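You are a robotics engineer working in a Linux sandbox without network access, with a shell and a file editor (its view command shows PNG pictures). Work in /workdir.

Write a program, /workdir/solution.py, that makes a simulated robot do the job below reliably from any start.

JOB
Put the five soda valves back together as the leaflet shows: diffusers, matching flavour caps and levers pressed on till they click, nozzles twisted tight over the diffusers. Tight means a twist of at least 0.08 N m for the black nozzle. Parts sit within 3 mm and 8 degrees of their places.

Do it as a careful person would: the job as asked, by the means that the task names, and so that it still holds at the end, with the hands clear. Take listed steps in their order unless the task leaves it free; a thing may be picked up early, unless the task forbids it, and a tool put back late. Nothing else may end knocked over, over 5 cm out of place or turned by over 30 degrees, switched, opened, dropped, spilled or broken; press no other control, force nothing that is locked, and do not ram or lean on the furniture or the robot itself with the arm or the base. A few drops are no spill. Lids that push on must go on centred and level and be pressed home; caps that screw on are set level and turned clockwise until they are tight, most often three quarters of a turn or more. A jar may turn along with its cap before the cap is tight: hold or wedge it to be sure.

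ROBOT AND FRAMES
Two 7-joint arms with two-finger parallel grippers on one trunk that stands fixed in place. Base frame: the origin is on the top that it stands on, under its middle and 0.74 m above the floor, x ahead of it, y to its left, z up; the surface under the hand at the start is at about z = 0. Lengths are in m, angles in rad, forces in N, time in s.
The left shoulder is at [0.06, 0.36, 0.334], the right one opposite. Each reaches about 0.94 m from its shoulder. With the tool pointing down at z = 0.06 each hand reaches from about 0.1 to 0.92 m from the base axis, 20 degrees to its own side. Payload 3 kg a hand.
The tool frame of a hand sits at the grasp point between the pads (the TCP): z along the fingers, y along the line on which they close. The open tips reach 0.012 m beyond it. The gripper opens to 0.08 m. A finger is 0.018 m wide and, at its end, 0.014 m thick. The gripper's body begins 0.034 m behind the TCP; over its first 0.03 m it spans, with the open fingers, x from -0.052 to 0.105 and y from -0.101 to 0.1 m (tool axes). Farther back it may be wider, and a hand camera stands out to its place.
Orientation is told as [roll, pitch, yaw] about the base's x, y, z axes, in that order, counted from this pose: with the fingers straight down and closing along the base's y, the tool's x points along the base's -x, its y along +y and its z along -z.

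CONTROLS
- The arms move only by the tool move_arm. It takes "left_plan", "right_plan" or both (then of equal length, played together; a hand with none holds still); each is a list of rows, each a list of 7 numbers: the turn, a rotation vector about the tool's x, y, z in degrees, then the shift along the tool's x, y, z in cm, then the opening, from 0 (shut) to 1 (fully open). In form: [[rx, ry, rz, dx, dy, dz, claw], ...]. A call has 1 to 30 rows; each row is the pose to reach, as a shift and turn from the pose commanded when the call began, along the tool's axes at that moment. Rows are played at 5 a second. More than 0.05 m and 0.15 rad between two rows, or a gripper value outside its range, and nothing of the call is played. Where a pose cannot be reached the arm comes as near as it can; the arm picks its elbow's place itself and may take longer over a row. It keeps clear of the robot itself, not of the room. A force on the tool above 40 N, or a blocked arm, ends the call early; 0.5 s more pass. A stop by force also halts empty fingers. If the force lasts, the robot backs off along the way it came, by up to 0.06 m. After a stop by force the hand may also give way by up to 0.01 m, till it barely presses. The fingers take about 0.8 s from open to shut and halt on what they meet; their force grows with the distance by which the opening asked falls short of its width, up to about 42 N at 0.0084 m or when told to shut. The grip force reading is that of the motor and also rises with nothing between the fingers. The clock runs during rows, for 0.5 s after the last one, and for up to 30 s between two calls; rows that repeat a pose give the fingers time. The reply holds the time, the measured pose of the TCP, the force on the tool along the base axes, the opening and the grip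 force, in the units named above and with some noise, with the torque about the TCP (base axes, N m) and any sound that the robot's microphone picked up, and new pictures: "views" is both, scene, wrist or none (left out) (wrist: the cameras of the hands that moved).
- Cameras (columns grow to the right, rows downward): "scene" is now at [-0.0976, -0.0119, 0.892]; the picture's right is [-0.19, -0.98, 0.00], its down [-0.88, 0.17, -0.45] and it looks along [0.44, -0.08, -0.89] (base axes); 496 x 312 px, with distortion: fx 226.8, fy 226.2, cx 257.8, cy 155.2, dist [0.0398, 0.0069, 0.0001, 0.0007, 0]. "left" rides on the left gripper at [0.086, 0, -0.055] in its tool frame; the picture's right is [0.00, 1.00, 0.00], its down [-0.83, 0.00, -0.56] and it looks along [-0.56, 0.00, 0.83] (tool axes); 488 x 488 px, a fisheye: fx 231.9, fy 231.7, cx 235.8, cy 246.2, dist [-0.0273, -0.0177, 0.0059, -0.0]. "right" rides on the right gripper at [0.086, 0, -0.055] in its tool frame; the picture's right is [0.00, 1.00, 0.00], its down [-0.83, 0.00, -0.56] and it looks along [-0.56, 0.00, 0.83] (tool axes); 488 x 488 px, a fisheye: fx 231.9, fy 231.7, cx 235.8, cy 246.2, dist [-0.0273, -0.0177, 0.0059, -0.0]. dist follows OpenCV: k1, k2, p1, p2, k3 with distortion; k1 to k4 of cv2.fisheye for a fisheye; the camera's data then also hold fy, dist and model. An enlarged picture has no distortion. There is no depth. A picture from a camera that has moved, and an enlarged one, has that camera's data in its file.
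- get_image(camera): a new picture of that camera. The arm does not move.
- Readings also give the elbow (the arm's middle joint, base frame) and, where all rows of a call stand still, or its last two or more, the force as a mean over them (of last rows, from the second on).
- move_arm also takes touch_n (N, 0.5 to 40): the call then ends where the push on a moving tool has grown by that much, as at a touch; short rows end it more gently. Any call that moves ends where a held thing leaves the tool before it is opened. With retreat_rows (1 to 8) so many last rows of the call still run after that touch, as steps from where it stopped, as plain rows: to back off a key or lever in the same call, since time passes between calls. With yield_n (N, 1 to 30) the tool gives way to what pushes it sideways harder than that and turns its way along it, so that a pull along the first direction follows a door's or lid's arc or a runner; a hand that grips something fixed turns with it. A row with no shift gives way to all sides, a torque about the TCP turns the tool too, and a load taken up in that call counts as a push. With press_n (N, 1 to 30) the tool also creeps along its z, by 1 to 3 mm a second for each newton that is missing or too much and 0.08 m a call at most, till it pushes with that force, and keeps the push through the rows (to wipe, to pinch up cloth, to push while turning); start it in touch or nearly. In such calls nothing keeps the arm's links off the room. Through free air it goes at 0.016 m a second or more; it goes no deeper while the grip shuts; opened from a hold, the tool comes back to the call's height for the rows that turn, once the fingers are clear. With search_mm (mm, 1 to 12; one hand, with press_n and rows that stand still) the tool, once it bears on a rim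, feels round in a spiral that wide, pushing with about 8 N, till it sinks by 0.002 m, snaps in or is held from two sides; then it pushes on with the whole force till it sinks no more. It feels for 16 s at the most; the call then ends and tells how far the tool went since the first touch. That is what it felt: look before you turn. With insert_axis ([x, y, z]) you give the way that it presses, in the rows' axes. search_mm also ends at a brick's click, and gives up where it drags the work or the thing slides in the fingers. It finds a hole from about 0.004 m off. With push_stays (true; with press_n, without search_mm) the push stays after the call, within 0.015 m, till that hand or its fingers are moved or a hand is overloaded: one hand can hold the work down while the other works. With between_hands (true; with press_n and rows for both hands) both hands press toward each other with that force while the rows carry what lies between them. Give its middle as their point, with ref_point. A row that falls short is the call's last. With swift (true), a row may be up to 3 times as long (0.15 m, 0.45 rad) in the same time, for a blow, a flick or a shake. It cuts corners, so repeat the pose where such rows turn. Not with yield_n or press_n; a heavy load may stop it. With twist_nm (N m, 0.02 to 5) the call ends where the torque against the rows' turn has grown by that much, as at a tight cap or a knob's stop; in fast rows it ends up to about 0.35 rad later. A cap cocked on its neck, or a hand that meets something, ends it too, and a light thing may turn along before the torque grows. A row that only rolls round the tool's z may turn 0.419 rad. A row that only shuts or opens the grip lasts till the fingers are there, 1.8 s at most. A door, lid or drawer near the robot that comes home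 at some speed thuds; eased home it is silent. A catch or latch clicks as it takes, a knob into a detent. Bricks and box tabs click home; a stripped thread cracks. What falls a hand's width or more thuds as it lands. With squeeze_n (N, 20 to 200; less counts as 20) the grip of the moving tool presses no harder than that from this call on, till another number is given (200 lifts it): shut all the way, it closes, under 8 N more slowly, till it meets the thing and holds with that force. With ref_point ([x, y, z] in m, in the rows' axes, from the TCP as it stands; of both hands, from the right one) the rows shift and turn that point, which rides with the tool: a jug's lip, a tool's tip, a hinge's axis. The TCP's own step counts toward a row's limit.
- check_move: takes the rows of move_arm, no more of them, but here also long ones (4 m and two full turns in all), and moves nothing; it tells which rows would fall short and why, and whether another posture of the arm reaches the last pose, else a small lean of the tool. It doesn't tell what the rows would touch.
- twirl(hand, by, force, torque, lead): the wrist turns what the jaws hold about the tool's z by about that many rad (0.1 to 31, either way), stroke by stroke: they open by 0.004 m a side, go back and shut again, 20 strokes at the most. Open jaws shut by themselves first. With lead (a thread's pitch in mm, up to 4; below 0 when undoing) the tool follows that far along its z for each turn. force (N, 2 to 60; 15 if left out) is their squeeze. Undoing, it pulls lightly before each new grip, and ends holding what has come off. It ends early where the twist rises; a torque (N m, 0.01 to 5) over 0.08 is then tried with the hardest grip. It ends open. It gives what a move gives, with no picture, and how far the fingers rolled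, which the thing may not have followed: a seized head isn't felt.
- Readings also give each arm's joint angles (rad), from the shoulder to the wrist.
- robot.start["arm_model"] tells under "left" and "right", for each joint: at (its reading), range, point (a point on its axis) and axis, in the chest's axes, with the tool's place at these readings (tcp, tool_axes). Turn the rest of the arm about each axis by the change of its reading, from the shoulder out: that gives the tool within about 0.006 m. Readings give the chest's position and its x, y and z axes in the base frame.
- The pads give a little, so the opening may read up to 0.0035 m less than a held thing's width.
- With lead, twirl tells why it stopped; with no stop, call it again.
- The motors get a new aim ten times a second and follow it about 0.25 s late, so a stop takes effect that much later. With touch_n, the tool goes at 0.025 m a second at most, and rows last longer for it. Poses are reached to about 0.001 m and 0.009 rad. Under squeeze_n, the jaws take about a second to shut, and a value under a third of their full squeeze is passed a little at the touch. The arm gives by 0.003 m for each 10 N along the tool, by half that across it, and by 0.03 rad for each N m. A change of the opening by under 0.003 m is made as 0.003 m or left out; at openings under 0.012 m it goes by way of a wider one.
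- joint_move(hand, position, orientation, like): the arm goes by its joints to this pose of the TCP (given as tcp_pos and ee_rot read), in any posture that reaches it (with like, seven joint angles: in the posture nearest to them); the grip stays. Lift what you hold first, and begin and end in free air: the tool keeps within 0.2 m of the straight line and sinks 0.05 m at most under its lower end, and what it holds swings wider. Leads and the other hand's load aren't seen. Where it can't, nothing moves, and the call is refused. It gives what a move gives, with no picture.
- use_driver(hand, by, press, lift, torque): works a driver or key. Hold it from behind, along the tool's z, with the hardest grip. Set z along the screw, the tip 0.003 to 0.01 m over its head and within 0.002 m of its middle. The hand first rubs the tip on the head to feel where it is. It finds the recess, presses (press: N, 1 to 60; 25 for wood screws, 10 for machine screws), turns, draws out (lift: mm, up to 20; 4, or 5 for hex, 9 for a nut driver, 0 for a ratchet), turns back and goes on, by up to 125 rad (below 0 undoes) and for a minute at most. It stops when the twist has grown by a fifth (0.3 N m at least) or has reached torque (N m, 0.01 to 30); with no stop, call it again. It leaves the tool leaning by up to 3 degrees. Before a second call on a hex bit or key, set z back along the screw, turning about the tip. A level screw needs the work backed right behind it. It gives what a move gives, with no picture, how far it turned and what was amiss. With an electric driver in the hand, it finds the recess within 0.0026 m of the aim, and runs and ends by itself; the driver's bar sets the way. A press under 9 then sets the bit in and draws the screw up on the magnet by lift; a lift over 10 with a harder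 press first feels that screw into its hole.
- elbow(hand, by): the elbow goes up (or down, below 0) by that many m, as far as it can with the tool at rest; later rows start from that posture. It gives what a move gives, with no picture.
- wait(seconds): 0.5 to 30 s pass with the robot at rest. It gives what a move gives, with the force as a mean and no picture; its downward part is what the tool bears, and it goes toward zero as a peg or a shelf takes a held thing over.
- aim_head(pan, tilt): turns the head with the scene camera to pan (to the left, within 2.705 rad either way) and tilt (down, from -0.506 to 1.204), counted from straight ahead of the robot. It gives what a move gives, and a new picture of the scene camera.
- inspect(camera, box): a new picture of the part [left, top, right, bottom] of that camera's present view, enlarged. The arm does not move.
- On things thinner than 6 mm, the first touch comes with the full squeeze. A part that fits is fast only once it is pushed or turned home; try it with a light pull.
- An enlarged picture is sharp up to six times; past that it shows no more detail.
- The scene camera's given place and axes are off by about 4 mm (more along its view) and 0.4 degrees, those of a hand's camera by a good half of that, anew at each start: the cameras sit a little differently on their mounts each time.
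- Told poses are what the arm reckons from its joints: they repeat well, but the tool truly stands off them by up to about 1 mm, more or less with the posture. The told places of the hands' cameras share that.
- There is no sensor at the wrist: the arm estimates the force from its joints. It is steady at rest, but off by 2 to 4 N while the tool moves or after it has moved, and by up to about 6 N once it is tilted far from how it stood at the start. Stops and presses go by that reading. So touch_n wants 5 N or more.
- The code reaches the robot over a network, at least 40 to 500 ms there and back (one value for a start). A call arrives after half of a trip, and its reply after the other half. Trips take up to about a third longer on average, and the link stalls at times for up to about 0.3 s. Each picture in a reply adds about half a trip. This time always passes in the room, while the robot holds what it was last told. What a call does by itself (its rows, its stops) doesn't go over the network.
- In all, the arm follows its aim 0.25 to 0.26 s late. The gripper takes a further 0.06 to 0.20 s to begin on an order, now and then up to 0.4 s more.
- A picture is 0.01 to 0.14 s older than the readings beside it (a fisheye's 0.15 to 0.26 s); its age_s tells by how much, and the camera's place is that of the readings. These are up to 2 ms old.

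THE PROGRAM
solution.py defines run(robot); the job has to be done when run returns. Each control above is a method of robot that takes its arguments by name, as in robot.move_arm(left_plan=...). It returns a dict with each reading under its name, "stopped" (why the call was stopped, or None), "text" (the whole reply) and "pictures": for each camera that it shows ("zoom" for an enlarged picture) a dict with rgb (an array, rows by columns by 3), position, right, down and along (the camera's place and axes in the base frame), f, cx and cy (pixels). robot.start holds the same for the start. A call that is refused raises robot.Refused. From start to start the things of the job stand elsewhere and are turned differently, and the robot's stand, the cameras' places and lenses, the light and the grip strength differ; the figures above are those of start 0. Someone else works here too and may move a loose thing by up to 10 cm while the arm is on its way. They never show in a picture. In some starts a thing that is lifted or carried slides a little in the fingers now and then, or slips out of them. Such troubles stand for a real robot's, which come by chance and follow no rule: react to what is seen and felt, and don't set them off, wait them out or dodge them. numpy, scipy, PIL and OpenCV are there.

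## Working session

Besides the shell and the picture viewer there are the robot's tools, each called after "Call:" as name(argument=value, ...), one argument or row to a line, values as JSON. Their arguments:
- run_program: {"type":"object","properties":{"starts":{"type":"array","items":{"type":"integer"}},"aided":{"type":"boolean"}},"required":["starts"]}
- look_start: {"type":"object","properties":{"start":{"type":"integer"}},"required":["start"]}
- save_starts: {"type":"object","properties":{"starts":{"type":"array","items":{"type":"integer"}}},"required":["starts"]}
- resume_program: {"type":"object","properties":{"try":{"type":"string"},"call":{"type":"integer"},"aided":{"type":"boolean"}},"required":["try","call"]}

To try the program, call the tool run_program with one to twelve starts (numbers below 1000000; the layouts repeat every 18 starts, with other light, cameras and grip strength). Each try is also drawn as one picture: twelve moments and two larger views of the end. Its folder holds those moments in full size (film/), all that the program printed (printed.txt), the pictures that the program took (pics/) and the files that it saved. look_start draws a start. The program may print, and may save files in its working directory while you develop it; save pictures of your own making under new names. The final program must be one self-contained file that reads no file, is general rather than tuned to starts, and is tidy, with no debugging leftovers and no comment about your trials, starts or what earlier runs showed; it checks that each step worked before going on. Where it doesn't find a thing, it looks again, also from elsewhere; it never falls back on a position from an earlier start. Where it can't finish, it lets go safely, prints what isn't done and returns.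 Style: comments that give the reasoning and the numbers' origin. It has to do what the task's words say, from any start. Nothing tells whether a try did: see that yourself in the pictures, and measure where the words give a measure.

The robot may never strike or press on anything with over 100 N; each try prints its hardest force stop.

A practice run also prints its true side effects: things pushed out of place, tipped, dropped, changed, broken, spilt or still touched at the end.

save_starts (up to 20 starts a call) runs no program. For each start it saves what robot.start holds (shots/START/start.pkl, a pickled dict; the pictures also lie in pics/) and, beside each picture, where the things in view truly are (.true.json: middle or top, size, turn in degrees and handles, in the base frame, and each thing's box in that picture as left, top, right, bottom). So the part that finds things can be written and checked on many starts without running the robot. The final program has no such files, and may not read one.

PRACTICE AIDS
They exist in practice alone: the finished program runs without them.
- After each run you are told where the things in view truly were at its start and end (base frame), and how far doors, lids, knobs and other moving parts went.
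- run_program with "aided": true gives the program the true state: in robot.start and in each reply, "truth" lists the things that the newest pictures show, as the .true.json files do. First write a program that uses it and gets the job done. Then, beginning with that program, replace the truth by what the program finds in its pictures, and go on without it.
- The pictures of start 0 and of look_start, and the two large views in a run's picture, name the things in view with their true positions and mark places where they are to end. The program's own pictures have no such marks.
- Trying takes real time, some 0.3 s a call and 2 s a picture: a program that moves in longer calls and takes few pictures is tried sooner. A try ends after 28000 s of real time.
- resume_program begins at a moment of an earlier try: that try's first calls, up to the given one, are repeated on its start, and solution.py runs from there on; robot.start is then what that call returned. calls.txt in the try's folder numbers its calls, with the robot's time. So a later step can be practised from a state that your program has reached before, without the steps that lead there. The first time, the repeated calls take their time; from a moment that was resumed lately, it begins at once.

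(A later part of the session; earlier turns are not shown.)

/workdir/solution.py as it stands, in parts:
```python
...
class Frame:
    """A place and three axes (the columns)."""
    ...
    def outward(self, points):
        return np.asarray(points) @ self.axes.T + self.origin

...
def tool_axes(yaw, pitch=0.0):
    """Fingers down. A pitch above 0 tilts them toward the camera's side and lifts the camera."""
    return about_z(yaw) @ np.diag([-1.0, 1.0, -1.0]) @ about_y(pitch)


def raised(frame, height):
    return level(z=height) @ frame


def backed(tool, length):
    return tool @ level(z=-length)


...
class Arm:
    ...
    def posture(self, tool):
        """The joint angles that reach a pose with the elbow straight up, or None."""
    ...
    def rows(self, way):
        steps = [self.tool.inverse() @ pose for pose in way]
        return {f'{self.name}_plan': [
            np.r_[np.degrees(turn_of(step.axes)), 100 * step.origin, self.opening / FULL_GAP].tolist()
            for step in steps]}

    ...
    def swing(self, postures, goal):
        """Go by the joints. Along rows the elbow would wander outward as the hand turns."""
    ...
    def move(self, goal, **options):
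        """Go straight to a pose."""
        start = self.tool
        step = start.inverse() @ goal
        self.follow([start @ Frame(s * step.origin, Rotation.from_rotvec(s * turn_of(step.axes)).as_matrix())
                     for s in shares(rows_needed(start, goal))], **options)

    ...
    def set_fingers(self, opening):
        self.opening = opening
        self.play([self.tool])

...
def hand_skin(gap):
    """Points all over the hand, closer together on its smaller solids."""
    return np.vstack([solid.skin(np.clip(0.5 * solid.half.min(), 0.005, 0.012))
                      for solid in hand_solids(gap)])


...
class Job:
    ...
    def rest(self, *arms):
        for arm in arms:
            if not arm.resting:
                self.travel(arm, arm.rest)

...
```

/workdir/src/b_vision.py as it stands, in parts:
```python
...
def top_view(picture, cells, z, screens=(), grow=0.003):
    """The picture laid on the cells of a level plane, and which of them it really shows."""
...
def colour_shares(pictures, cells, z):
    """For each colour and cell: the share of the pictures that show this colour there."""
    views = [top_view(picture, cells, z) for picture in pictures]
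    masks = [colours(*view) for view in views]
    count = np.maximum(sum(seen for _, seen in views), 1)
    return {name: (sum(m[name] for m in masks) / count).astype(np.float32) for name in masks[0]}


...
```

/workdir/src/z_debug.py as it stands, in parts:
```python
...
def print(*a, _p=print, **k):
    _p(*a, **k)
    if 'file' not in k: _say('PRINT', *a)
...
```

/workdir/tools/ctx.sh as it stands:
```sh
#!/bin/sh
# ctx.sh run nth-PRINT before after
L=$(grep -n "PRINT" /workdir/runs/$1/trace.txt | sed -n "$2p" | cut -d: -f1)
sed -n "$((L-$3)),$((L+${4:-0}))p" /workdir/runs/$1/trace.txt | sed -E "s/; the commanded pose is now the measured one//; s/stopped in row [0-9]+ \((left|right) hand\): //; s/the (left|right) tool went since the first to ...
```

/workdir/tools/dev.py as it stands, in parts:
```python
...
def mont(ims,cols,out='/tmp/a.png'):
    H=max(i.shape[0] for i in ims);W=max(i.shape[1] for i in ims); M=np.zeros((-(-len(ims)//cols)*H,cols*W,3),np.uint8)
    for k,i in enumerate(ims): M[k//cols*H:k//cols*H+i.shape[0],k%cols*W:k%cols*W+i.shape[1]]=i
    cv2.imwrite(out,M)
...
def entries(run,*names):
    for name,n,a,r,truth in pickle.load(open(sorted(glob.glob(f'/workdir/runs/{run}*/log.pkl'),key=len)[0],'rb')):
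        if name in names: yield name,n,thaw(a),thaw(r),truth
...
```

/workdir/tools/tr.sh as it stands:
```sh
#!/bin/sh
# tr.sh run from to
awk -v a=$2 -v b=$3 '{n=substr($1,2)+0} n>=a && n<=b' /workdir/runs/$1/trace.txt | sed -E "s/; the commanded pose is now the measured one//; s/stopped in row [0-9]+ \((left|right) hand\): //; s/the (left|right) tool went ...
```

```bash
cd /workdir; W=300 tools/tr.sh 024_start28 0 50 | head -60
```

```text
[1 2s] . move_ l  [0.4886 0.3553 0.4197] [0.0 -0.002 0.002] [-0.7 -0.3 0.2] 0.08 j3 0.017  
[2 4s] . joint l  [0.309 0.3603 0.6206] [0.0 0.379 -0.002] [-0.2 -1.6 -0.1] 0.08 j3 0.005  
[4 7s] . move_ r  [0.5374 -0.1078 0.4201] [-0.002 -0.002 -0.002] [1.3 -0.1 -0.9] 0.08 j3 0.084  
[5 9s] . joint r  [0.3096 -0.3601 0.6203] [-0.002 0.38 0.002] [-0.7 0.4 0.5] 0.08 j3 -0.002  
[13 14s] table_bounds (array([ 0.   -0.59]) array([0.794 0.708])) 2.7s
[13 14s] locate [0.366 0.072 0. ] 0.000 0.75 2.5s
[13 14s] locate [ 0.454 -0.268  0. ] 0.026 0.53 2.9s
[13 14s] locate [0.288 0.066 0. ] 0.000 0.65 3.7s
[13 14s] locate [ 0.454 -0.268  0. ] 0.026 0.53 1.6s
[13 14s] find_levers [array([ 0.422 -0.209]) array([ 0.424 -0.269]) array([ 0.426 -0.329]) array([ 0.483 -0.237]) array([ 0.485 -0.297])] 0.1s
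[13 14s] find_parts ['black nozzle [0.502 0.292]' 'red cap [ 0.486 -0.38 ]' 'white diffuser [0.472 0.548]' 'blue cap [0.748 0.298]' 'orange cap [ 0.358 -0.218]' 'black nozzle [0.216 0.386]' 'white diffuser [0.544 0.154]' 'black nozzle [0.58  0.448]' 'blue cap [ 0.244 -0.338]' 'white diffuser [0.236 
[14 28s] . joint l  [0.4016 0.2053 0.4261] [0.084 0.18 0.007] [0.1 -0.3 1.5] 0.08 j3 0.012  
[15 30s] . joint l  [0.3139 0.0715 0.2405] [0.002 0.004 0.004] [0.2 -0.5 1.9] 0.08 j3 0.037  
[16 31s] . joint l  [0.3142 0.0722 0.1945] [0.002 0.005 0.004] [-1.7 0.2 1.7] 0.08 j3 0.042  
[19 32s] PRINT Looking again: the left arm does not get over the block
[20 51s] . move_ l  [0.3143 0.072 0.1949] [0.0 0.005 0.004] [-1.9 0.0 1.8] 0.08 j3 0.042  
[21 53s] . move_ l  [0.3138 0.0722 0.2601] [0.0 0.004 0.002] [1.6 -0.9 -1.6] 0.08 j3 0.007  
[22 55s] . joint l  [0.3955 0.2081 0.4379] [0.077 0.176 0.002] [-0.1 -2.8 -1.2] 0.08 j3 0.002  
[23 57s] . joint l  [0.3096 0.3607 0.6198] [-0.002 0.38 -0.002] [-1.1 -0.6 0.6] 0.08 j3 -0.005  
[28 58s] locate [ 0.454 -0.268  0. ] 0.026 0.53 1.3s
[28 58s] find_levers [array([ 0.422 -0.209]) array([ 0.424 -0.269]) array([ 0.426 -0.329]) array([ 0.483 -0.237]) array([ 0.485 -0.297])] 0.1s
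[28 58s] find_parts ['red cap [ 0.486 -0.38 ]' 'black nozzle [0.502 0.292]' 'white diffuser [0.472 0.548]' 'orange cap [ 0.358 -0.218]' 'black nozzle [0.216 0.386]' 'white diffuser [0.546 0.154]' 'blue cap [0.746 0.296]' 'black nozzle [0.58  0.448]' 'blue cap [ 0.244 -0.338]' 'black nozzle [0.334 0.
[29 68s] . joint l  [0.402 0.2055 0.4257] [0.085 0.176 0.007] [-0.9 -0.4 1.5] 0.08 j3 0.012  
[30 70s] . joint l  [0.3137 0.072 0.2402] [0.005 0.0 0.003] [-0.5 -0.2 0.9] 0.08 j3 0.031  
[31 71s] . joint l  [0.3139 0.0723 0.195] [0.005 0.002 0.003] [-1.2 -0.2 1.6] 0.08 j3 0.038  
[34 72s] PRINT Looking again: the left arm does not get over the block
[35 91s] . move_ l  [0.3139 0.0721 0.1953] [0.005 0.002 0.003] [-1.3 -0.1 1.6] 0.08 j3 0.038  
[36 93s] . move_ l  [0.314 0.0724 0.26] [0.005 0.002 0.003] [-1.0 -1.9 -1.2] 0.08 j3 0.009  
[37 95s] . joint l  [0.3964 0.2088 0.4369] [0.078 0.177 0.01] [-1.6 -1.0 0.4] 0.08 j3 0.0  
[38 97s] . joint l  [0.3092 0.3599 0.6203] [-0.005 0.379 0.003] [-0.5 -2.5 1.0] 0.08 j3 0.0  
[43 99s] locate [ 0.454 -0.268  0. ] 0.026 0.54 1.6s
[43 99s] find_levers [array([ 0.422 -0.209]) array([ 0.424 -0.269]) array([ 0.426 -0.329]) array([ 0.483 -0.237]) array([ 0.485 -0.297])] 0.2s
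[43 99s] find_parts ['black nozzle [0.506 0.29 ]' 'red cap [ 0.486 -0.38 ]' 'white diffuser [0.472 0.548]' 'orange cap [ 0.358 -0.218]' 'black nozzle [0.216 0.386]' 'white diffuser [0.544 0.154]' 'blue cap [ 0.244 -0.338]' 'black nozzle [0.58  0.448]' 'white diffuser [0.236 0.218]' 'blue cap [0.748 
[44 108s] . joint l  [0.4021 0.2059 0.4261] [0.08 0.18 0.012] [-1.0 1.6 0.4] 0.08 j3 0.009  
[45 110s] . joint l  [0.3141 0.0716 0.24] [0.003 0.005 0.003] [-0.2 1.5 1.6] 0.08 j3 0.033  
[46 111s] . joint l  [0.3136 0.0725 0.1951] [0.002 0.007 0.004] [-1.1 -1.3 2.2] 0.08 j3 0.04  
[49 112s] PRINT Looking again: the left arm does not get over the block
[50 131s] . move_ l  [0.3136 0.0723 0.1953] [0.002 0.005 0.004] [-1.0 -1.3 2.2] 0.08 j3 0.04  
```

```bash
cd /workdir; W=220 tools/ctx.sh 024_start21 2 14 4; echo; W=220 tools/ctx.sh 024_start4 4 12 1; echo;  W=220 tools/ctx.sh 024_start4 5 12 1
```

```text
[389 706s] . move_ r  [0.3656 -0.0981 0.1337] [0.0 0.005 -0.253] [1.0 1.7 1.2] 0.0443 j3 -0.297  
[390 706s] fit_seated black nozzle [ 0.3656 -0.0976  0.0715] sup 0.84 moved [0.  0.  0.5] axis [0. 0. 1.] vs truth [ 0.6  0.4 -0.5] tilt 0 black nozzle 0.2s
[390 706s] plan black nozzle [0.222 0.386] right valve 3 to [0.3654 0.0383 0.05  ] grips 4 pitch 32 cost 5.64 11.5s
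[391 714s] . move_ r  [0.3656 -0.0981 0.1337] [0.0 0.005 -0.251] [1.0 1.6 1.1] 0.0443 j3 -0.297  
[392 716s] . joint r  [0.3656 -0.0981 0.1337] [0.0 0.005 -0.251] [0.8 1.5 1.0] 0.0443 j3 -0.297  
[393 718s] . joint r  [0.3892 0.1604 0.1214] [0.025 0.223 -0.365] [1.5 4.6 0.0] 0.0443 j3 -0.01  
[394 721s] . joint r  [0.2393 0.38 0.0771] [-0.004 0.555 -0.351] [0.2 1.2 -1.3] 0.0443 j3 -0.012  
[397 722s] fit_standing black nozzle [0.2214 0.3865 0.0215] sup 0.91 moved [-0.6  0.5  0. ] axis [0. 0. 1.] vs truth [ 0.4  0.5 -0.5] tilt 0 black nozzle 0.3s
[398 724s] . move_ r  [0.2211 0.3864 0.0474] [-0.003 0.564 -0.353] [-0.3 1.0 0.7] 0.0443 j3 0.007  
[399 726s] . move_ r {'touch_n': 12} [0.2215 0.3866 0.0185] [-0.002 0.555 -0.351] [0.4 1.3 -0.4] 0.0443 j3 0.012  
[400 727s] . move_ r  [0.2215 0.3868 0.0188] [0.0 0.555 -0.341] [-0.2 1.0 -0.6] 0.0324 j3 0.012  
[401 729s] . move_ r  [0.2397 0.3796 0.0783] [0.0 0.555 -0.342] [-0.2 2.8 2.6] 0.0324 j3 0.005  
[402 731s] . joint r  [0.3532 0.224 0.1072] [0.002 0.52 -0.22] [0.4 0.1 0.4] 0.0324 j3 0.003  
[403 733s] . joint r  [0.3842 0.1261 0.1201] [0.005 0.522 -0.157] [5.6 -0.5 1.9] 0.0 j3 0.005 ['stopped (right hand): the held thing left the tool'] 
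[403 733s] PRINT Looking again: the black nozzle slipped out of the fingers
[404 734s] . move_ r  [0.38 0.1292 0.1186] [0.005 0.527 -0.146] [1.7 1.3 0.3] 0.0081 j3 0.01  
[405 736s] . move_ r  [0.398 0.1259 0.1795] [0.007 0.531 -0.147] [1.3 -0.5 0.9] 0.0081 j3 0.0  
[406 737s] . joint r  [0.4717 -0.1214 0.4404] [0.098 0.421 0.064] [-0.5 1.1 -0.1] 0.0081 j3 -0.143  
[407 740s] . joint r  [0.3107 -0.3601 0.6199] [-0.002 0.382 0.0] [1.9 1.4 -0.4] 0.0081 j3 -0.002  

[325 562s] plan black nozzle [0.192 0.128] right valve 4 to [0.3648 0.0073 0.05  ] grips 31 pitch 0 cost 1.28 14.2s
[326 573s] . joint l  [0.3643 -0.2662 0.136] [-0.003 0.004 2.873] [1.4 1.3 -1.2] 0.0435 j3 0.044  
[327 575s] . joint l  [0.5206 0.0726 0.4305] [-0.169 0.08 -1.707] [0.2 0.1 -0.7] 0.0435 j3 -0.042  
[328 578s] . joint l  [0.3099 0.3599 0.6201] [-0.002 0.384 0.0] [0.6 -0.1 -1.0] 0.0435 j3 -0.005  
[330 580s] . move_ r  [0.3097 -0.3598 0.6194] [0.002 0.384 0.002] [-0.3 1.0 1.5] 0.0439 j3 -0.002  
[331 582s] . joint r  [0.4419 -0.0676 0.3579] [-0.119 0.152 -0.007] [-0.2 -1.6 1.4] 0.0439 j3 0.04  
[332 584s] . joint r  [0.1919 0.1282 0.082] [-0.004 0.003 -0.003] [-1.2 2.4 4.4] 0.0439 j3 0.017  
[335 586s] fit_standing black nozzle [0.1899 0.1265 0.0215] sup 0.94 moved [-2.1 -1.5  0. ] axis [0. 0. 1.] vs truth [-0.1  1.5 -0.5] tilt 0 black nozzle 0.3s
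[336 587s] . move_ r  [0.1896 0.1261 0.049] [0.002 -0.003 0.006] [-0.8 1.3 2.0] 0.0439 j3 0.012  
[337 589s] . move_ r {'touch_n': 12} [0.1899 0.1266 0.0172] [0.0 -0.002 -0.004] [-2.0 -1.7 1.7] 0.0439 j3 0.009  
[338 591s] . move_ r  [0.19 0.1266 0.0174] [-0.002 -0.002 -0.004] [-2.2 -1.6 1.7] 0.0332 j3 0.009  
[339 592s] . move_ r  [0.1898 0.1264 0.0822] [0.0 -0.002 -0.005] [-1.8 1.3 1.5] 0.0 j3 0.016 ['the held thing left the tool'] 
[339 592s] PRINT Looking again: the black nozzle slipped out of the fingers
[340 593s] . move_ r  [0.1899 0.1265 0.0822] [0.0 -0.002 -0.005] [-1.9 1.3 1.7] 0.008 j3 0.016  

[381 680s] fit_seated black nozzle [0.3647 0.0074 0.0722] sup 0.81 moved [-0.1  0.2  0.5] axis [0. 0. 1.] vs truth [-0.3  1.4  0.2] tilt 0 black nozzle 0.2s
[381 680s] plan black nozzle [0.288 0.122] right valve 3 to [ 0.365  -0.0607  0.05  ] grips 31 pitch 0 cost 1.43 9.4s
[382 687s] . move_ r  [0.3646 0.0073 0.1346] [-0.001 0.002 0.271] [0.5 0.5 2.7] 0.0439 j3 -0.134  
[383 688s] . joint r  [0.3644 0.0073 0.1344] [-0.001 0.002 0.271] [0.7 1.2 2.4] 0.0439 j3 -0.063  
[384 691s] . joint r  [0.2879 0.1222 0.0821] [0.002 0.0 -0.698] [-1.3 -0.8 1.6] 0.0439 j3 -0.021  
[387 692s] fit_standing black nozzle [0.2872 0.1182 0.0215] sup 0.90 moved [-0.8 -3.8  0. ] axis [0. 0. 1.] vs truth [ 0.2  1.2 -0.5] tilt 0 black nozzle 0.3s
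[388 694s] . move_ r  [0.2869 0.1181 0.048] [0.002 0.0 -0.696] [-1.5 0.0 1.8] 0.0439 j3 -0.017  
[389 696s] . move_ r {'touch_n': 12} [0.2873 0.1181 0.018] [0.0 0.0 -0.705] [-1.2 1.2 1.7] 0.0439 j3 -0.017  
[390 697s] . move_ r  [0.2873 0.1181 0.0181] [0.0 0.0 -0.705] [-1.0 1.3 2.0] 0.033 j3 -0.017  
[391 699s] . move_ r  [0.2872 0.118 0.0833] [0.0 0.0 -0.705] [-0.6 0.4 1.6] 0.033 j3 -0.026  
[392 700s] . joint r  [0.2873 0.1182 0.1296] [0.0 -0.002 -0.705] [-0.6 0.3 1.3] 0.0267 j3 -0.028  
[393 701s] . joint r  [0.2872 0.1181 0.1294] [0.0 0.0 -0.705] [-0.9 0.1 1.4] 0.0 j3 -0.028 ['stopped (right hand): the held thing left the tool'] 
[393 701s] PRINT Looking again: the black nozzle slipped out of the fingers
[394 702s] . move_ r  [0.2872 0.1181 0.1294] [0.0 0.0 -0.705] [-0.8 0.2 1.4] 0.008 j3 -0.028  
```

```bash
cd /workdir; ls runs/024_start4 runs/024_start4/film; python3 - <<'E'
import pickle
for run in ('024_start4','024_start21'):
    L=pickle.load(open(f'/workdir/runs/{run}/log.pkl','rb'))
    last={}
    for name,n,a,r,truth in L:
        for t in truth or []:
            if 'nozzle' in t['name'] and t.get('tilt',0)>5:
                key=(tuple(round(c,3) for c in t['centre']))
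                if key not in last:
                    last[key]=1; print(run,n,t)
E
```

```text
runs/024_start4:
calls.txt
film
film.png
log.pkl
pics
printed.txt
solution.py
trace.txt

runs/024_start4/film:
00_0s.png
01_27s.png
02_60s.png
03_85s.png
04_120s.png
05_159s.png
06_237s.png
07_300s.png
08_392s.png
09_519s.png
10_761s.png
11_864s.png
024_start4 403 {'name': 'black nozzle', 'centre': [0.361, 0.134, 0.022], 'size': [0.033, 0.034, 0.043], 'yaw': 89.0, 'tilt': 180, 'foot_top_z': [0.0, 0.043]}
024_start4 418 {'name': 'black nozzle', 'centre': [0.361, -0.065, 0.137], 'size': [0.033, 0.034, 0.043], 'yaw': 74.0, 'tilt': 180, 'foot_top_z': [0.115, 0.158]}
024_start4 428 {'name': 'black nozzle', 'centre': [0.396, 0.224, 0.086], 'size': [0.033, 0.034, 0.043], 'yaw': 29.0, 'tilt': 180, 'foot_top_z': [0.065, 0.108]}
024_start4 440 {'name': 'black nozzle', 'centre': [0.395, 0.224, 0.022], 'size': [0.033, 0.034, 0.043], 'yaw': 29.0, 'tilt': 180, 'foot_top_z': [0.0, 0.043]}
024_start4 473 {'name': 'black nozzle', 'centre': [0.362, -0.058, 0.137], 'size': [0.033, 0.034, 0.043], 'yaw': -16.0, 'tilt': 180, 'foot_top_z': [0.115, 0.158]}
024_start4 483 {'name': 'black nozzle', 'centre': [0.486, 0.224, 0.087], 'size': [0.033, 0.034, 0.043], 'yaw': 30.0, 'tilt': 177, 'foot_top_z': [0.064, 0.109]}
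024_start4 495 {'name': 'black nozzle', 'centre': [0.545, 0.226, 0.017], 'size': [0.033, 0.034, 0.043], 'yaw': 92.0, 'tilt': 90, 'foot_top_z': [-0.006, 0.04]}
024_start21 414 {'name': 'black nozzle', 'centre': [0.455, 0.494, 0.017], 'size': [0.033, 0.034, 0.043], 'yaw': -85.0, 'tilt': 90, 'foot_top_z': [-0.002, 0.036]}
```

View /workdir/runs/024_start4/film.png

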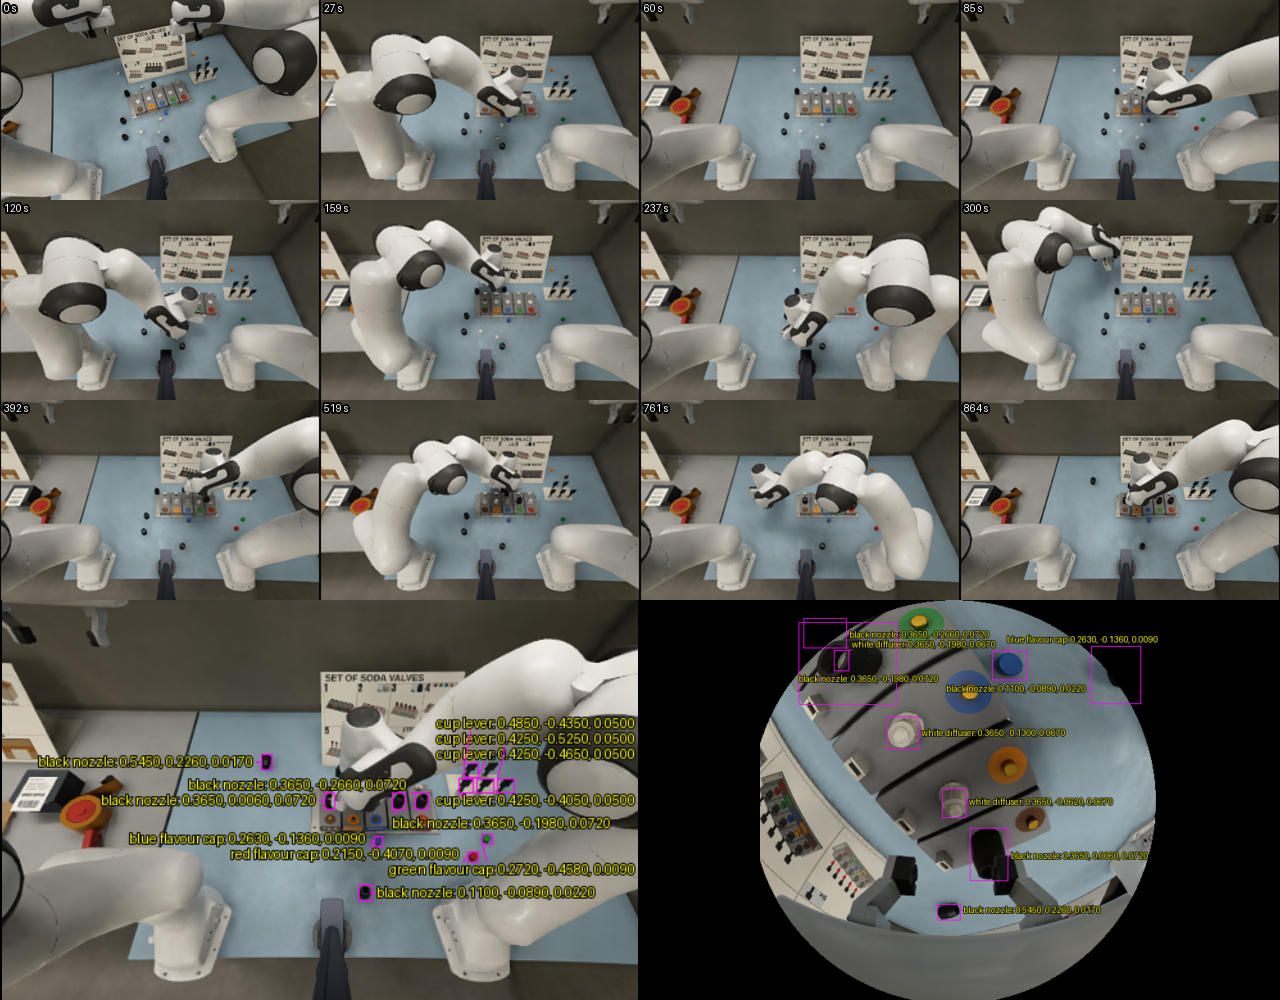

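```bash
cd /workdir; cat > /tmp/l.py <<'E'
exec(open('/workdir/tools/dev.py').read())
E=list(entries('024_start28','locate'))
name,n,a,r,truth=E[2]
pics,cells,_=a
print([t for t in truth if 'leaf' in t['name']])
ims=[]
for z in (0,0.04,0.12):
    w=colour_shares(pics,cells,z)['white']; ims.append(cv2.cvtColor((w[::-1,::-1]*255).astype(np.uint8),cv2.COLOR_GRAY2BGR))
ims.append(np.ascontiguousarray(top_view(pics[1],cells,0)[0][::-1,::-1,::-1]).astype(np.uint8))
mont(ims,2)
E
python3 /tmp/l.py; cat tools/surv.py; grep -h "locate" runs/024_start4/trace.txt | head -3; W=250 tools/tr.sh 024_start4 30 75 | grep -v "find_\|locate"
```

```text
[]
exec(open('/workdir/tools/dev.py').read())
LAY=pickle.load(open('/workdir/tools/lay.pkl','rb'))
def one(run):
    i=int(run.split('start')[1]); E=list(entries(run,'find_parts','ring_flavours','locate'))
    o=[]
    for name,n,a,r,T in E[:3]:
        if name=='locate' and len(sys.argv)>2: f,s=locate(a[0],a[1],a[2]); o.append('%.2f/%.0f'%(s,1000*np.linalg.norm(f.origin-r[0].origin)))
    for name,n,a,r,T in E:
        if name=='ring_flavours': o.append(''.join(f[:2] for f in ring_flavours(*a)))
    for name,n,a,r,T in [e for e in E if e[0]=='find_parts'][:1]:
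        P=find_parts(*a[:3]); L=[x for x in LAY[i%18] if 'lever' not in x[0]]
        hit=lambda p,n,c:np.linalg.norm(p.middle[:2]-c[:2])<.009 and n.split()[0]==p.colour
        o+=['MISS %s %s'%(n,c[:2]) for n,c in L if not any(hit(p,n,c) for p in P)]
        o+=['FALSE#%d %s %s'%(k,p.name,p.middle[:2].round(3)) for k,p in enumerate(P) if not any(hit(p,n,c) for n,c in L)]
    return run,o
from multiprocessing import Pool
for r,o in Pool(2).imap(one,sorted(os.path.basename(os.path.dirname(r)) for r in glob.glob(f'/workdir/runs/{sys.argv[1]}*/log.pkl'))): print(r,*o)
[13 12s] locate [ 0.37 -0.13  0.  ] 0.000 0.80 1.4s
[13 12s] locate [ 0.458 -0.464  0.   ] -0.026 0.62 1.4s
[13 12s] locate [ 0.54  -0.174  0.   ] 0.000 0.73 2.6s
[32 38s] calibrate 4 views trim [ 0.0005 -0.0021  0.0028  0.0019 -0.0004 -0.0006] block [ 0.3656 -0.1301  0.0004] 0.0014 sup 0.95 1.1s
[33 40s] . joint l  [0.3181 -0.1301 0.1651] [-0.002 -0.002 -2.702] [0.4 -1.1 -0.6] 0.08 j3 0.08  
[34 42s] . joint l  [0.4661 0.115 0.4095] [-0.14 0.131 -1.361] [-0.1 0.0 0.2] 0.08 j3 -0.01  
[35 44s] . joint l  [0.3101 0.36 0.62] [0.002 0.381 0.002] [0.9 -1.8 0.5] 0.08 j3 -0.002  
[37 47s] . joint r  [0.4296 -0.2173 0.3581] [-0.157 0.105 -0.623] [-0.9 0.9 1.1] 0.08 j3 0.017  
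[38 50s] . joint r  [0.3133 -0.1301 0.1346] [0.003 -0.002 -1.222] [-0.4 -1.2 1.7] 0.08 j3 0.051  
[41 51s] PRINT Looking again: the right arm does not get over the block
[42 52s] . move_ r  [0.3134 -0.13 0.1347] [0.002 0.0 -1.22] [-0.5 -1.0 1.7] 0.08 j3 0.049  
[43 54s] . move_ r  [0.3139 -0.1308 0.1999] [0.002 0.0 -1.22] [-1.4 1.4 -0.6] 0.08 j3 0.054  
[44 55s] . joint r  [0.314 -0.1306 0.1998] [0.002 0.0 -1.22] [-1.5 1.4 -0.7] 0.08 j3 0.054  
[45 57s] . joint r  [0.4024 -0.2281 0.4004] [-0.157 0.106 -0.616] [-1.0 -0.3 1.4] 0.08 j3 0.007  
[46 59s] . joint r  [0.3095 -0.3595 0.6196] [-0.002 0.384 0.0] [-0.3 0.3 -1.5] 0.08 j3 0.002  
[52 66s] . joint r  [0.4284 -0.2171 0.358] [-0.162 0.105 -0.614] [-0.7 -1.0 0.9] 0.08 j3 0.021  
[53 68s] . joint r  [0.3131 -0.1304 0.1351] [-0.002 0.003 -1.22] [1.1 1.6 0.7] 0.08 j3 0.033  
[57 73s] . joint r  [0.3138 -0.1296 0.1949] [0.0 0.0 0.004] [-1.8 -1.0 -0.2] 0.08 j3 0.012  
[61 76s] . joint r  [0.3139 -0.1305 0.1157] [0.0 0.0 0.002] [-1.9 -0.5 0.2] 0.08 j3 0.024  
[65 80s] . joint r  [0.3135 -0.1306 0.1345] [0.004 0.0 1.398] [-0.6 0.5 1.5] 0.08 j3 -0.044  
[69 82s] . joint r  [0.3135 -0.1305 0.1345] [0.004 0.0 1.396] [-0.6 0.4 1.5] 0.08 j3 -0.044  
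[70 85s] . joint r  [0.3136 -0.1301 0.1648] [0.0 0.0 2.707] [-2.0 0.2 0.2] 0.08 j3 -0.014  
[73 86s] calibrate 5 views trim [-0.0006 -0.0019 -0.0004 -0.0029 -0.0001  0.0004] block [ 0.3652 -0.1287  0.0003] 0.0028 sup 0.88 1.5s
[74 89s] . joint r  [0.4167 -0.2227 0.3776] [0.16 0.101 1.358] [-1.0 -0.5 0.6] 0.08 j3 -0.021  
[75 92s] . joint r  [0.3098 -0.3599 0.6198] [0.002 0.382 0.0] [-0.9 -0.4 2.9] 0.08 j3 0.002  
```

View /tmp/a.png

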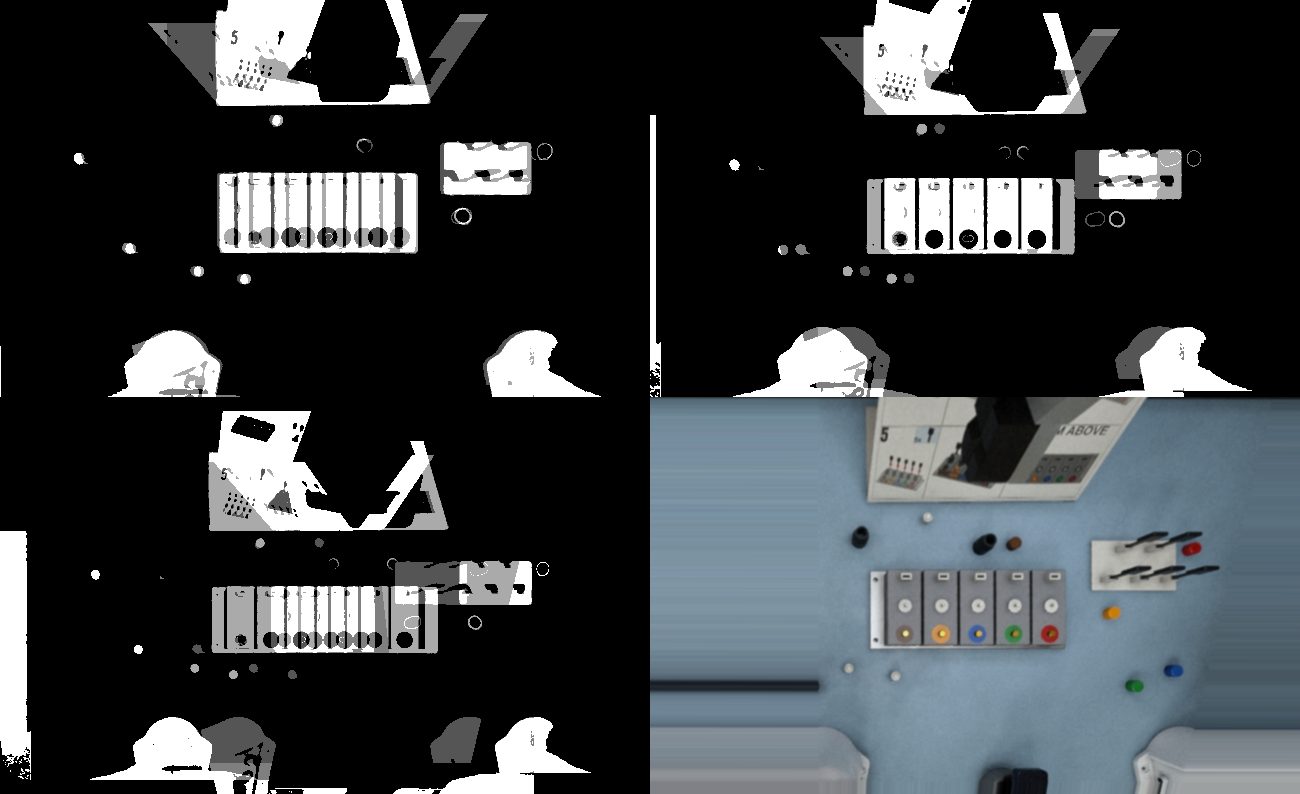

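```bash
cd /workdir; python3 - <<'E'
import pickle,numpy as np
LAY=pickle.load(open('/workdir/tools/lay.pkl','rb'))
for i in range(18):
    o=[(n,np.round(c[:2],3),round(min(np.hypot(c[0]-.06,c[1]-s*.36) for s in(1,-1)),3)) for n,c in LAY[i] if min(np.hypot(c[0]-.06,c[1]-s*.36) for s in(1,-1))<0.17]
    print(i,*o)
import json
s=pickle.load(open('/workdir/shots/100/start.pkl','rb'))
print(s['arm_model']['left']['range'],s['arm_model']['right']['range'])
E
W=330 tools/ctx.sh 024_start31 2 8 0; echo;  W=330 tools/ctx.sh 024_start31 3 10 0; echo; grep "fit_seated green cap" runs/024_start31/trace.txt; grep -B60 "may not be" runs/024_start21/trace.txt | grep fit_seated
```

```text
0
1
2 ('blue flavour cap', array([ 0.125, -0.219]), np.float64(0.155))
3 ('black nozzle', array([0.221, 0.386]), np.float64(0.163)) ('white diffuser', array([0.09, 0.22]), np.float64(0.143))
4 ('red flavour cap', array([ 0.215, -0.406]), np.float64(0.162))
5 ('white diffuser', array([0.216, 0.306]), np.float64(0.165)) ('red flavour cap', array([ 0.191, -0.294]), np.float64(0.147))
6 ('red flavour cap', array([ 0.174, -0.46 ]), np.float64(0.152))
7 ('white diffuser', array([0.183, 0.333]), np.float64(0.126)) ('brown flavour cap', array([ 0.206, -0.277]), np.float64(0.168))
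8 ('blue flavour cap', array([ 0.098, -0.231]), np.float64(0.134))
9 ('white diffuser', array([0.223, 0.371]), np.float64(0.163))
10 ('black nozzle', array([0.214, 0.382]), np.float64(0.156))
11 ('white diffuser', array([0.21 , 0.281]), np.float64(0.17))
12 ('green flavour cap', array([ 0.144, -0.436]), np.float64(0.113))
13 ('orange flavour cap', array([ 0.158, -0.276]), np.float64(0.129))
14 ('orange flavour cap', array([ 0.206, -0.329]), np.float64(0.149))
15 ('white diffuser', array([0.184, 0.38 ]), np.float64(0.126))
16 ('white diffuser', array([0.194, 0.381]), np.float64(0.136))
17 ('red flavour cap', array([ 0.05 , -0.213]), np.float64(0.147))
[[-2.86234, 2.86234], [-1.72788, 1.72788], [-2.86234, 2.86234], [0.10472, 3.03687], [-2.86234, 2.86234], [-0.57596, 3.12414], [-3.64774, 2.07694]] [[-2.86234, 2.86234], [-1.72788, 1.72788], [-2.86234, 2.86234], [0.10472, 3.03687], [-2.86234, 2.86234], [-0.57596, 3.12414], [-3.64774, 2.07694]]
[543 1100s] . joint l  [0.1779 -0.2591 0.0719] [-0.005 0.839 0.693] [-1.0 -0.1 -1.4] 0.034 j3 0.047  
[545 1102s] CHECK left hand would fall short: row 2 (row 2: the arm would meet the robot's body; short by 0.03 m and 0.0 rad; no clear posture reaches the last pose from here; it does with the tool turned by [-0.209 0.07 0.14] rad about the base axes)
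[546 1104s] . joint l  [0.1777 -0.259 0.0717] [-0.005 0.838 0.691] [-1.1 -0.2 -1.7] 0.034 j3 0.047  
[547 1106s] . joint l  [0.1748 -0.2559 0.0719] [-0.003 0.84 0.869] [-0.2 0.4 -2.8] 0.034 j3 0.047  
[549 1107s] CHECK left hand would fall short: row 2 (row 2: the arm would meet the robot's body; short by 0.032 m and 0.0 rad; no clear posture reaches the last pose from here; it does with the tool turned by [-0.227 0.017 0.14] rad about the base axes)
[550 1109s] . joint l  [0.1747 -0.2559 0.0718] [-0.003 0.84 0.867] [-0.1 0.2 -2.8] 0.034 j3 0.047  
[551 1110s] . joint l  [0.1806 -0.2626 0.0712] [0.005 0.834 0.527] [-1.2 -0.2 -1.9] 0.034 j3 0.037  
[553 1112s] CHECK left hand would fall short: row 2 (row 2: the arm would meet the robot's body; short by 0.031 m and 0.0 rad; no clear posture reaches the last pose from here; it does with the tool turned by [-0.192 0.105 0.14] rad about the base axes)
[553 1112s] PRINT Looking again: the left arm does not get there

[564 1126s] plan orange cap [ 0.158 -0.276] right valve 3 to [0.3131 0.1379 0.05  ] grips 3 pitch 48 cost 5.27 3.9s
[565 1136s] . move_ r  [0.3097 -0.3597 0.6198] [-0.004 0.38 0.002] [-0.9 1.3 -0.8] 0.0336 j3 0.002  
[566 1138s] . joint r  [0.3718 -0.2449 0.3098] [0.0 0.612 0.358] [-0.7 1.4 0.7] 0.0336 j3 0.021  
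[567 1140s] . joint r  [0.1786 -0.2595 0.0707] [0.001 0.841 0.703] [0.2 1.0 -0.5] 0.0336 j3 0.009  
[569 1142s] CHECK right hand would fall short: row 2 (row 2: the arm would meet the robot's body; short by 0.031 m and 0.0 rad; no clear posture reaches the last pose from here; it does with the tool turned by [-0.209 0.07 0.14] rad about the base axes)
[570 1144s] . joint r  [0.1745 -0.2557 0.0704] [0.004 0.84 0.873] [0.6 -0.1 -0.6] 0.0336 j3 0.054  
[572 1145s] CHECK right hand would fall short: row 2 (row 2: the arm would meet the robot's body; short by 0.031 m and 0.0 rad; no clear posture reaches the last pose from here; it does with the tool turned by [-0.227 0.017 0.14] rad about the base axes)
[573 1147s] . joint r  [0.1746 -0.2558 0.0704] [0.004 0.839 0.871] [0.6 -0.1 -0.6] 0.0336 j3 0.054  
[574 1148s] . joint r  [0.1809 -0.2633 0.0705] [0.002 0.84 0.525] [-1.9 1.5 -1.3] 0.0336 j3 -0.024  
[576 1150s] CHECK right hand would fall short: row 2 (row 2: the arm would meet the robot's body; short by 0.031 m and 0.0 rad; no clear posture reaches the last pose from here; it does with the tool turned by [-0.192 0.105 0.14] rad about the base axes)
[576 1150s] PRINT Looking again: the right arm does not get there

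[459 942s] fit_seated green cap [0.3137 0.0012 0.0619] sup 0.72 moved [ 0.  -0.   3.2] axis [0. 0. 1.] vs truth [ 0.7 -0.8  2.9] tilt 0 green flavour cap 0.1s
[471 964s] fit_seated green cap [0.3137 0.0014 0.0577] sup 0.89 moved [-0.   0.2 -1. ] axis [0. 0. 1.] vs truth [ 0.7 -0.6 -1.3] tilt 0 green flavour cap 0.1s
[483 984s] fit_seated green cap [0.3137 0.0013 0.0579] sup 0.92 moved [-0.   0.1 -0.8] axis [0. 0. 1.] vs truth [ 0.7 -0.7 -1.1] tilt 0 green flavour cap 0.1s
[495 1004s] fit_seated green cap [0.3137 0.0012 0.0581] sup 0.91 moved [-0.   0.  -0.6] axis [0. 0. 1.] vs truth [ 0.7 -0.8 -0.9] tilt 0 green flavour cap 0.2s
[206 317s] fit_seated white diffuser [ 0.3653 -0.03    0.0783] sup 0.62 moved [ 0.1  1.1 11.1] axis [0. 0. 1.] vs truth [ 0.3 -0.  11.3] tilt 0 white diffuser 0.6s
[219 337s] fit_seated white diffuser [ 0.3652 -0.0307  0.0666] sup 0.84 moved [-0.   0.3 -0.6] axis [0. 0. 1.] vs truth [ 0.2 -0.7 -0.4] tilt 0 white diffuser 0.4s
[231 354s] fit_seated white diffuser [ 0.3652 -0.0309  0.0668] sup 0.84 moved [-0.   0.2 -0.4] axis [0. 0. 1.] vs truth [ 0.2 -0.9 -0.2] tilt 0 white diffuser 0.3s
[243 371s] fit_seated white diffuser [ 0.3652 -0.0306  0.0663] sup 0.84 moved [-0.   0.5 -0.9] axis [0. 0. 1.] vs truth [ 0.2 -0.6 -0.7] tilt 0 white diffuser 0.3s
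```

```bash
cd /workdir; cat tools/build.sh; cat > /tmp/probe.py <<'E'

import pickle, time
def run(robot):
    job = Job(robot)
    for arm in job.arms:
        arm.move(raised(arm.tool, 0.42 - arm.tool.origin[2]))
        arm.swing([arm.angles, arm.posture(arm.rest)], arm.rest)
        arm.set_fingers(0.034)
    rng = np.random.default_rng(int(abs(robot.start['left_tcp_pos'][0]) * 1e4))
    out = []; t0 = time.time()
    while len(out) < 260 and time.time() - t0 < 420:
        arm = job.arms[rng.integers(2)]
        r, b = rng.uniform(0.095, 0.165), rng.uniform(-1.75, 1.75)
        yaw, pitch = rng.uniform(-np.pi, np.pi), np.radians(rng.uniform(-35, 60))
        tool = Frame(np.array([arm.shoulder[0] + r * np.cos(b), arm.shoulder[1] + r * np.sin(b), rng.uniform(0.015, 0.03)]), tool_axes(b + yaw, pitch))
        fl = backed(tool, 0.207).origin - arm.shoulder
        near = np.hypot(*(tool.outward(hand_skin(0.034)) - arm.shoulder)[:, :2].T).min()
        if np.hypot(*fl[:2]) < 0.15 or near < 0.065:
            continue
        text = robot.check_move(**arm.rows([Frame(arm.shoulder * [1, 1, 0] + [0.4 * np.cos(b), 0.4 * np.sin(b), 0.3], arm.rest.axes), tool]))['text']
        out.append((arm.name, r, b, yaw, pitch, tool.origin, tool.axes, text))
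    pickle.dump(out, open('probe.pkl', 'wb')); print(len(out), time.time() - t0)
E
cp solution.py /tmp/sol_keep.py; cat src/[a-y]_*.py /tmp/probe.py > solution.py
```

```text
#!/bin/sh
cd /workdir; cat src/[a-y]_*.py > solution.py; [ "$1" = final ] || cat src/z_debug.py >> solution.py; python -m pyflakes solution.py 2>/dev/null; python -c "import runpy; runpy.run_path('solution.py')"; wc -l solution.py
```

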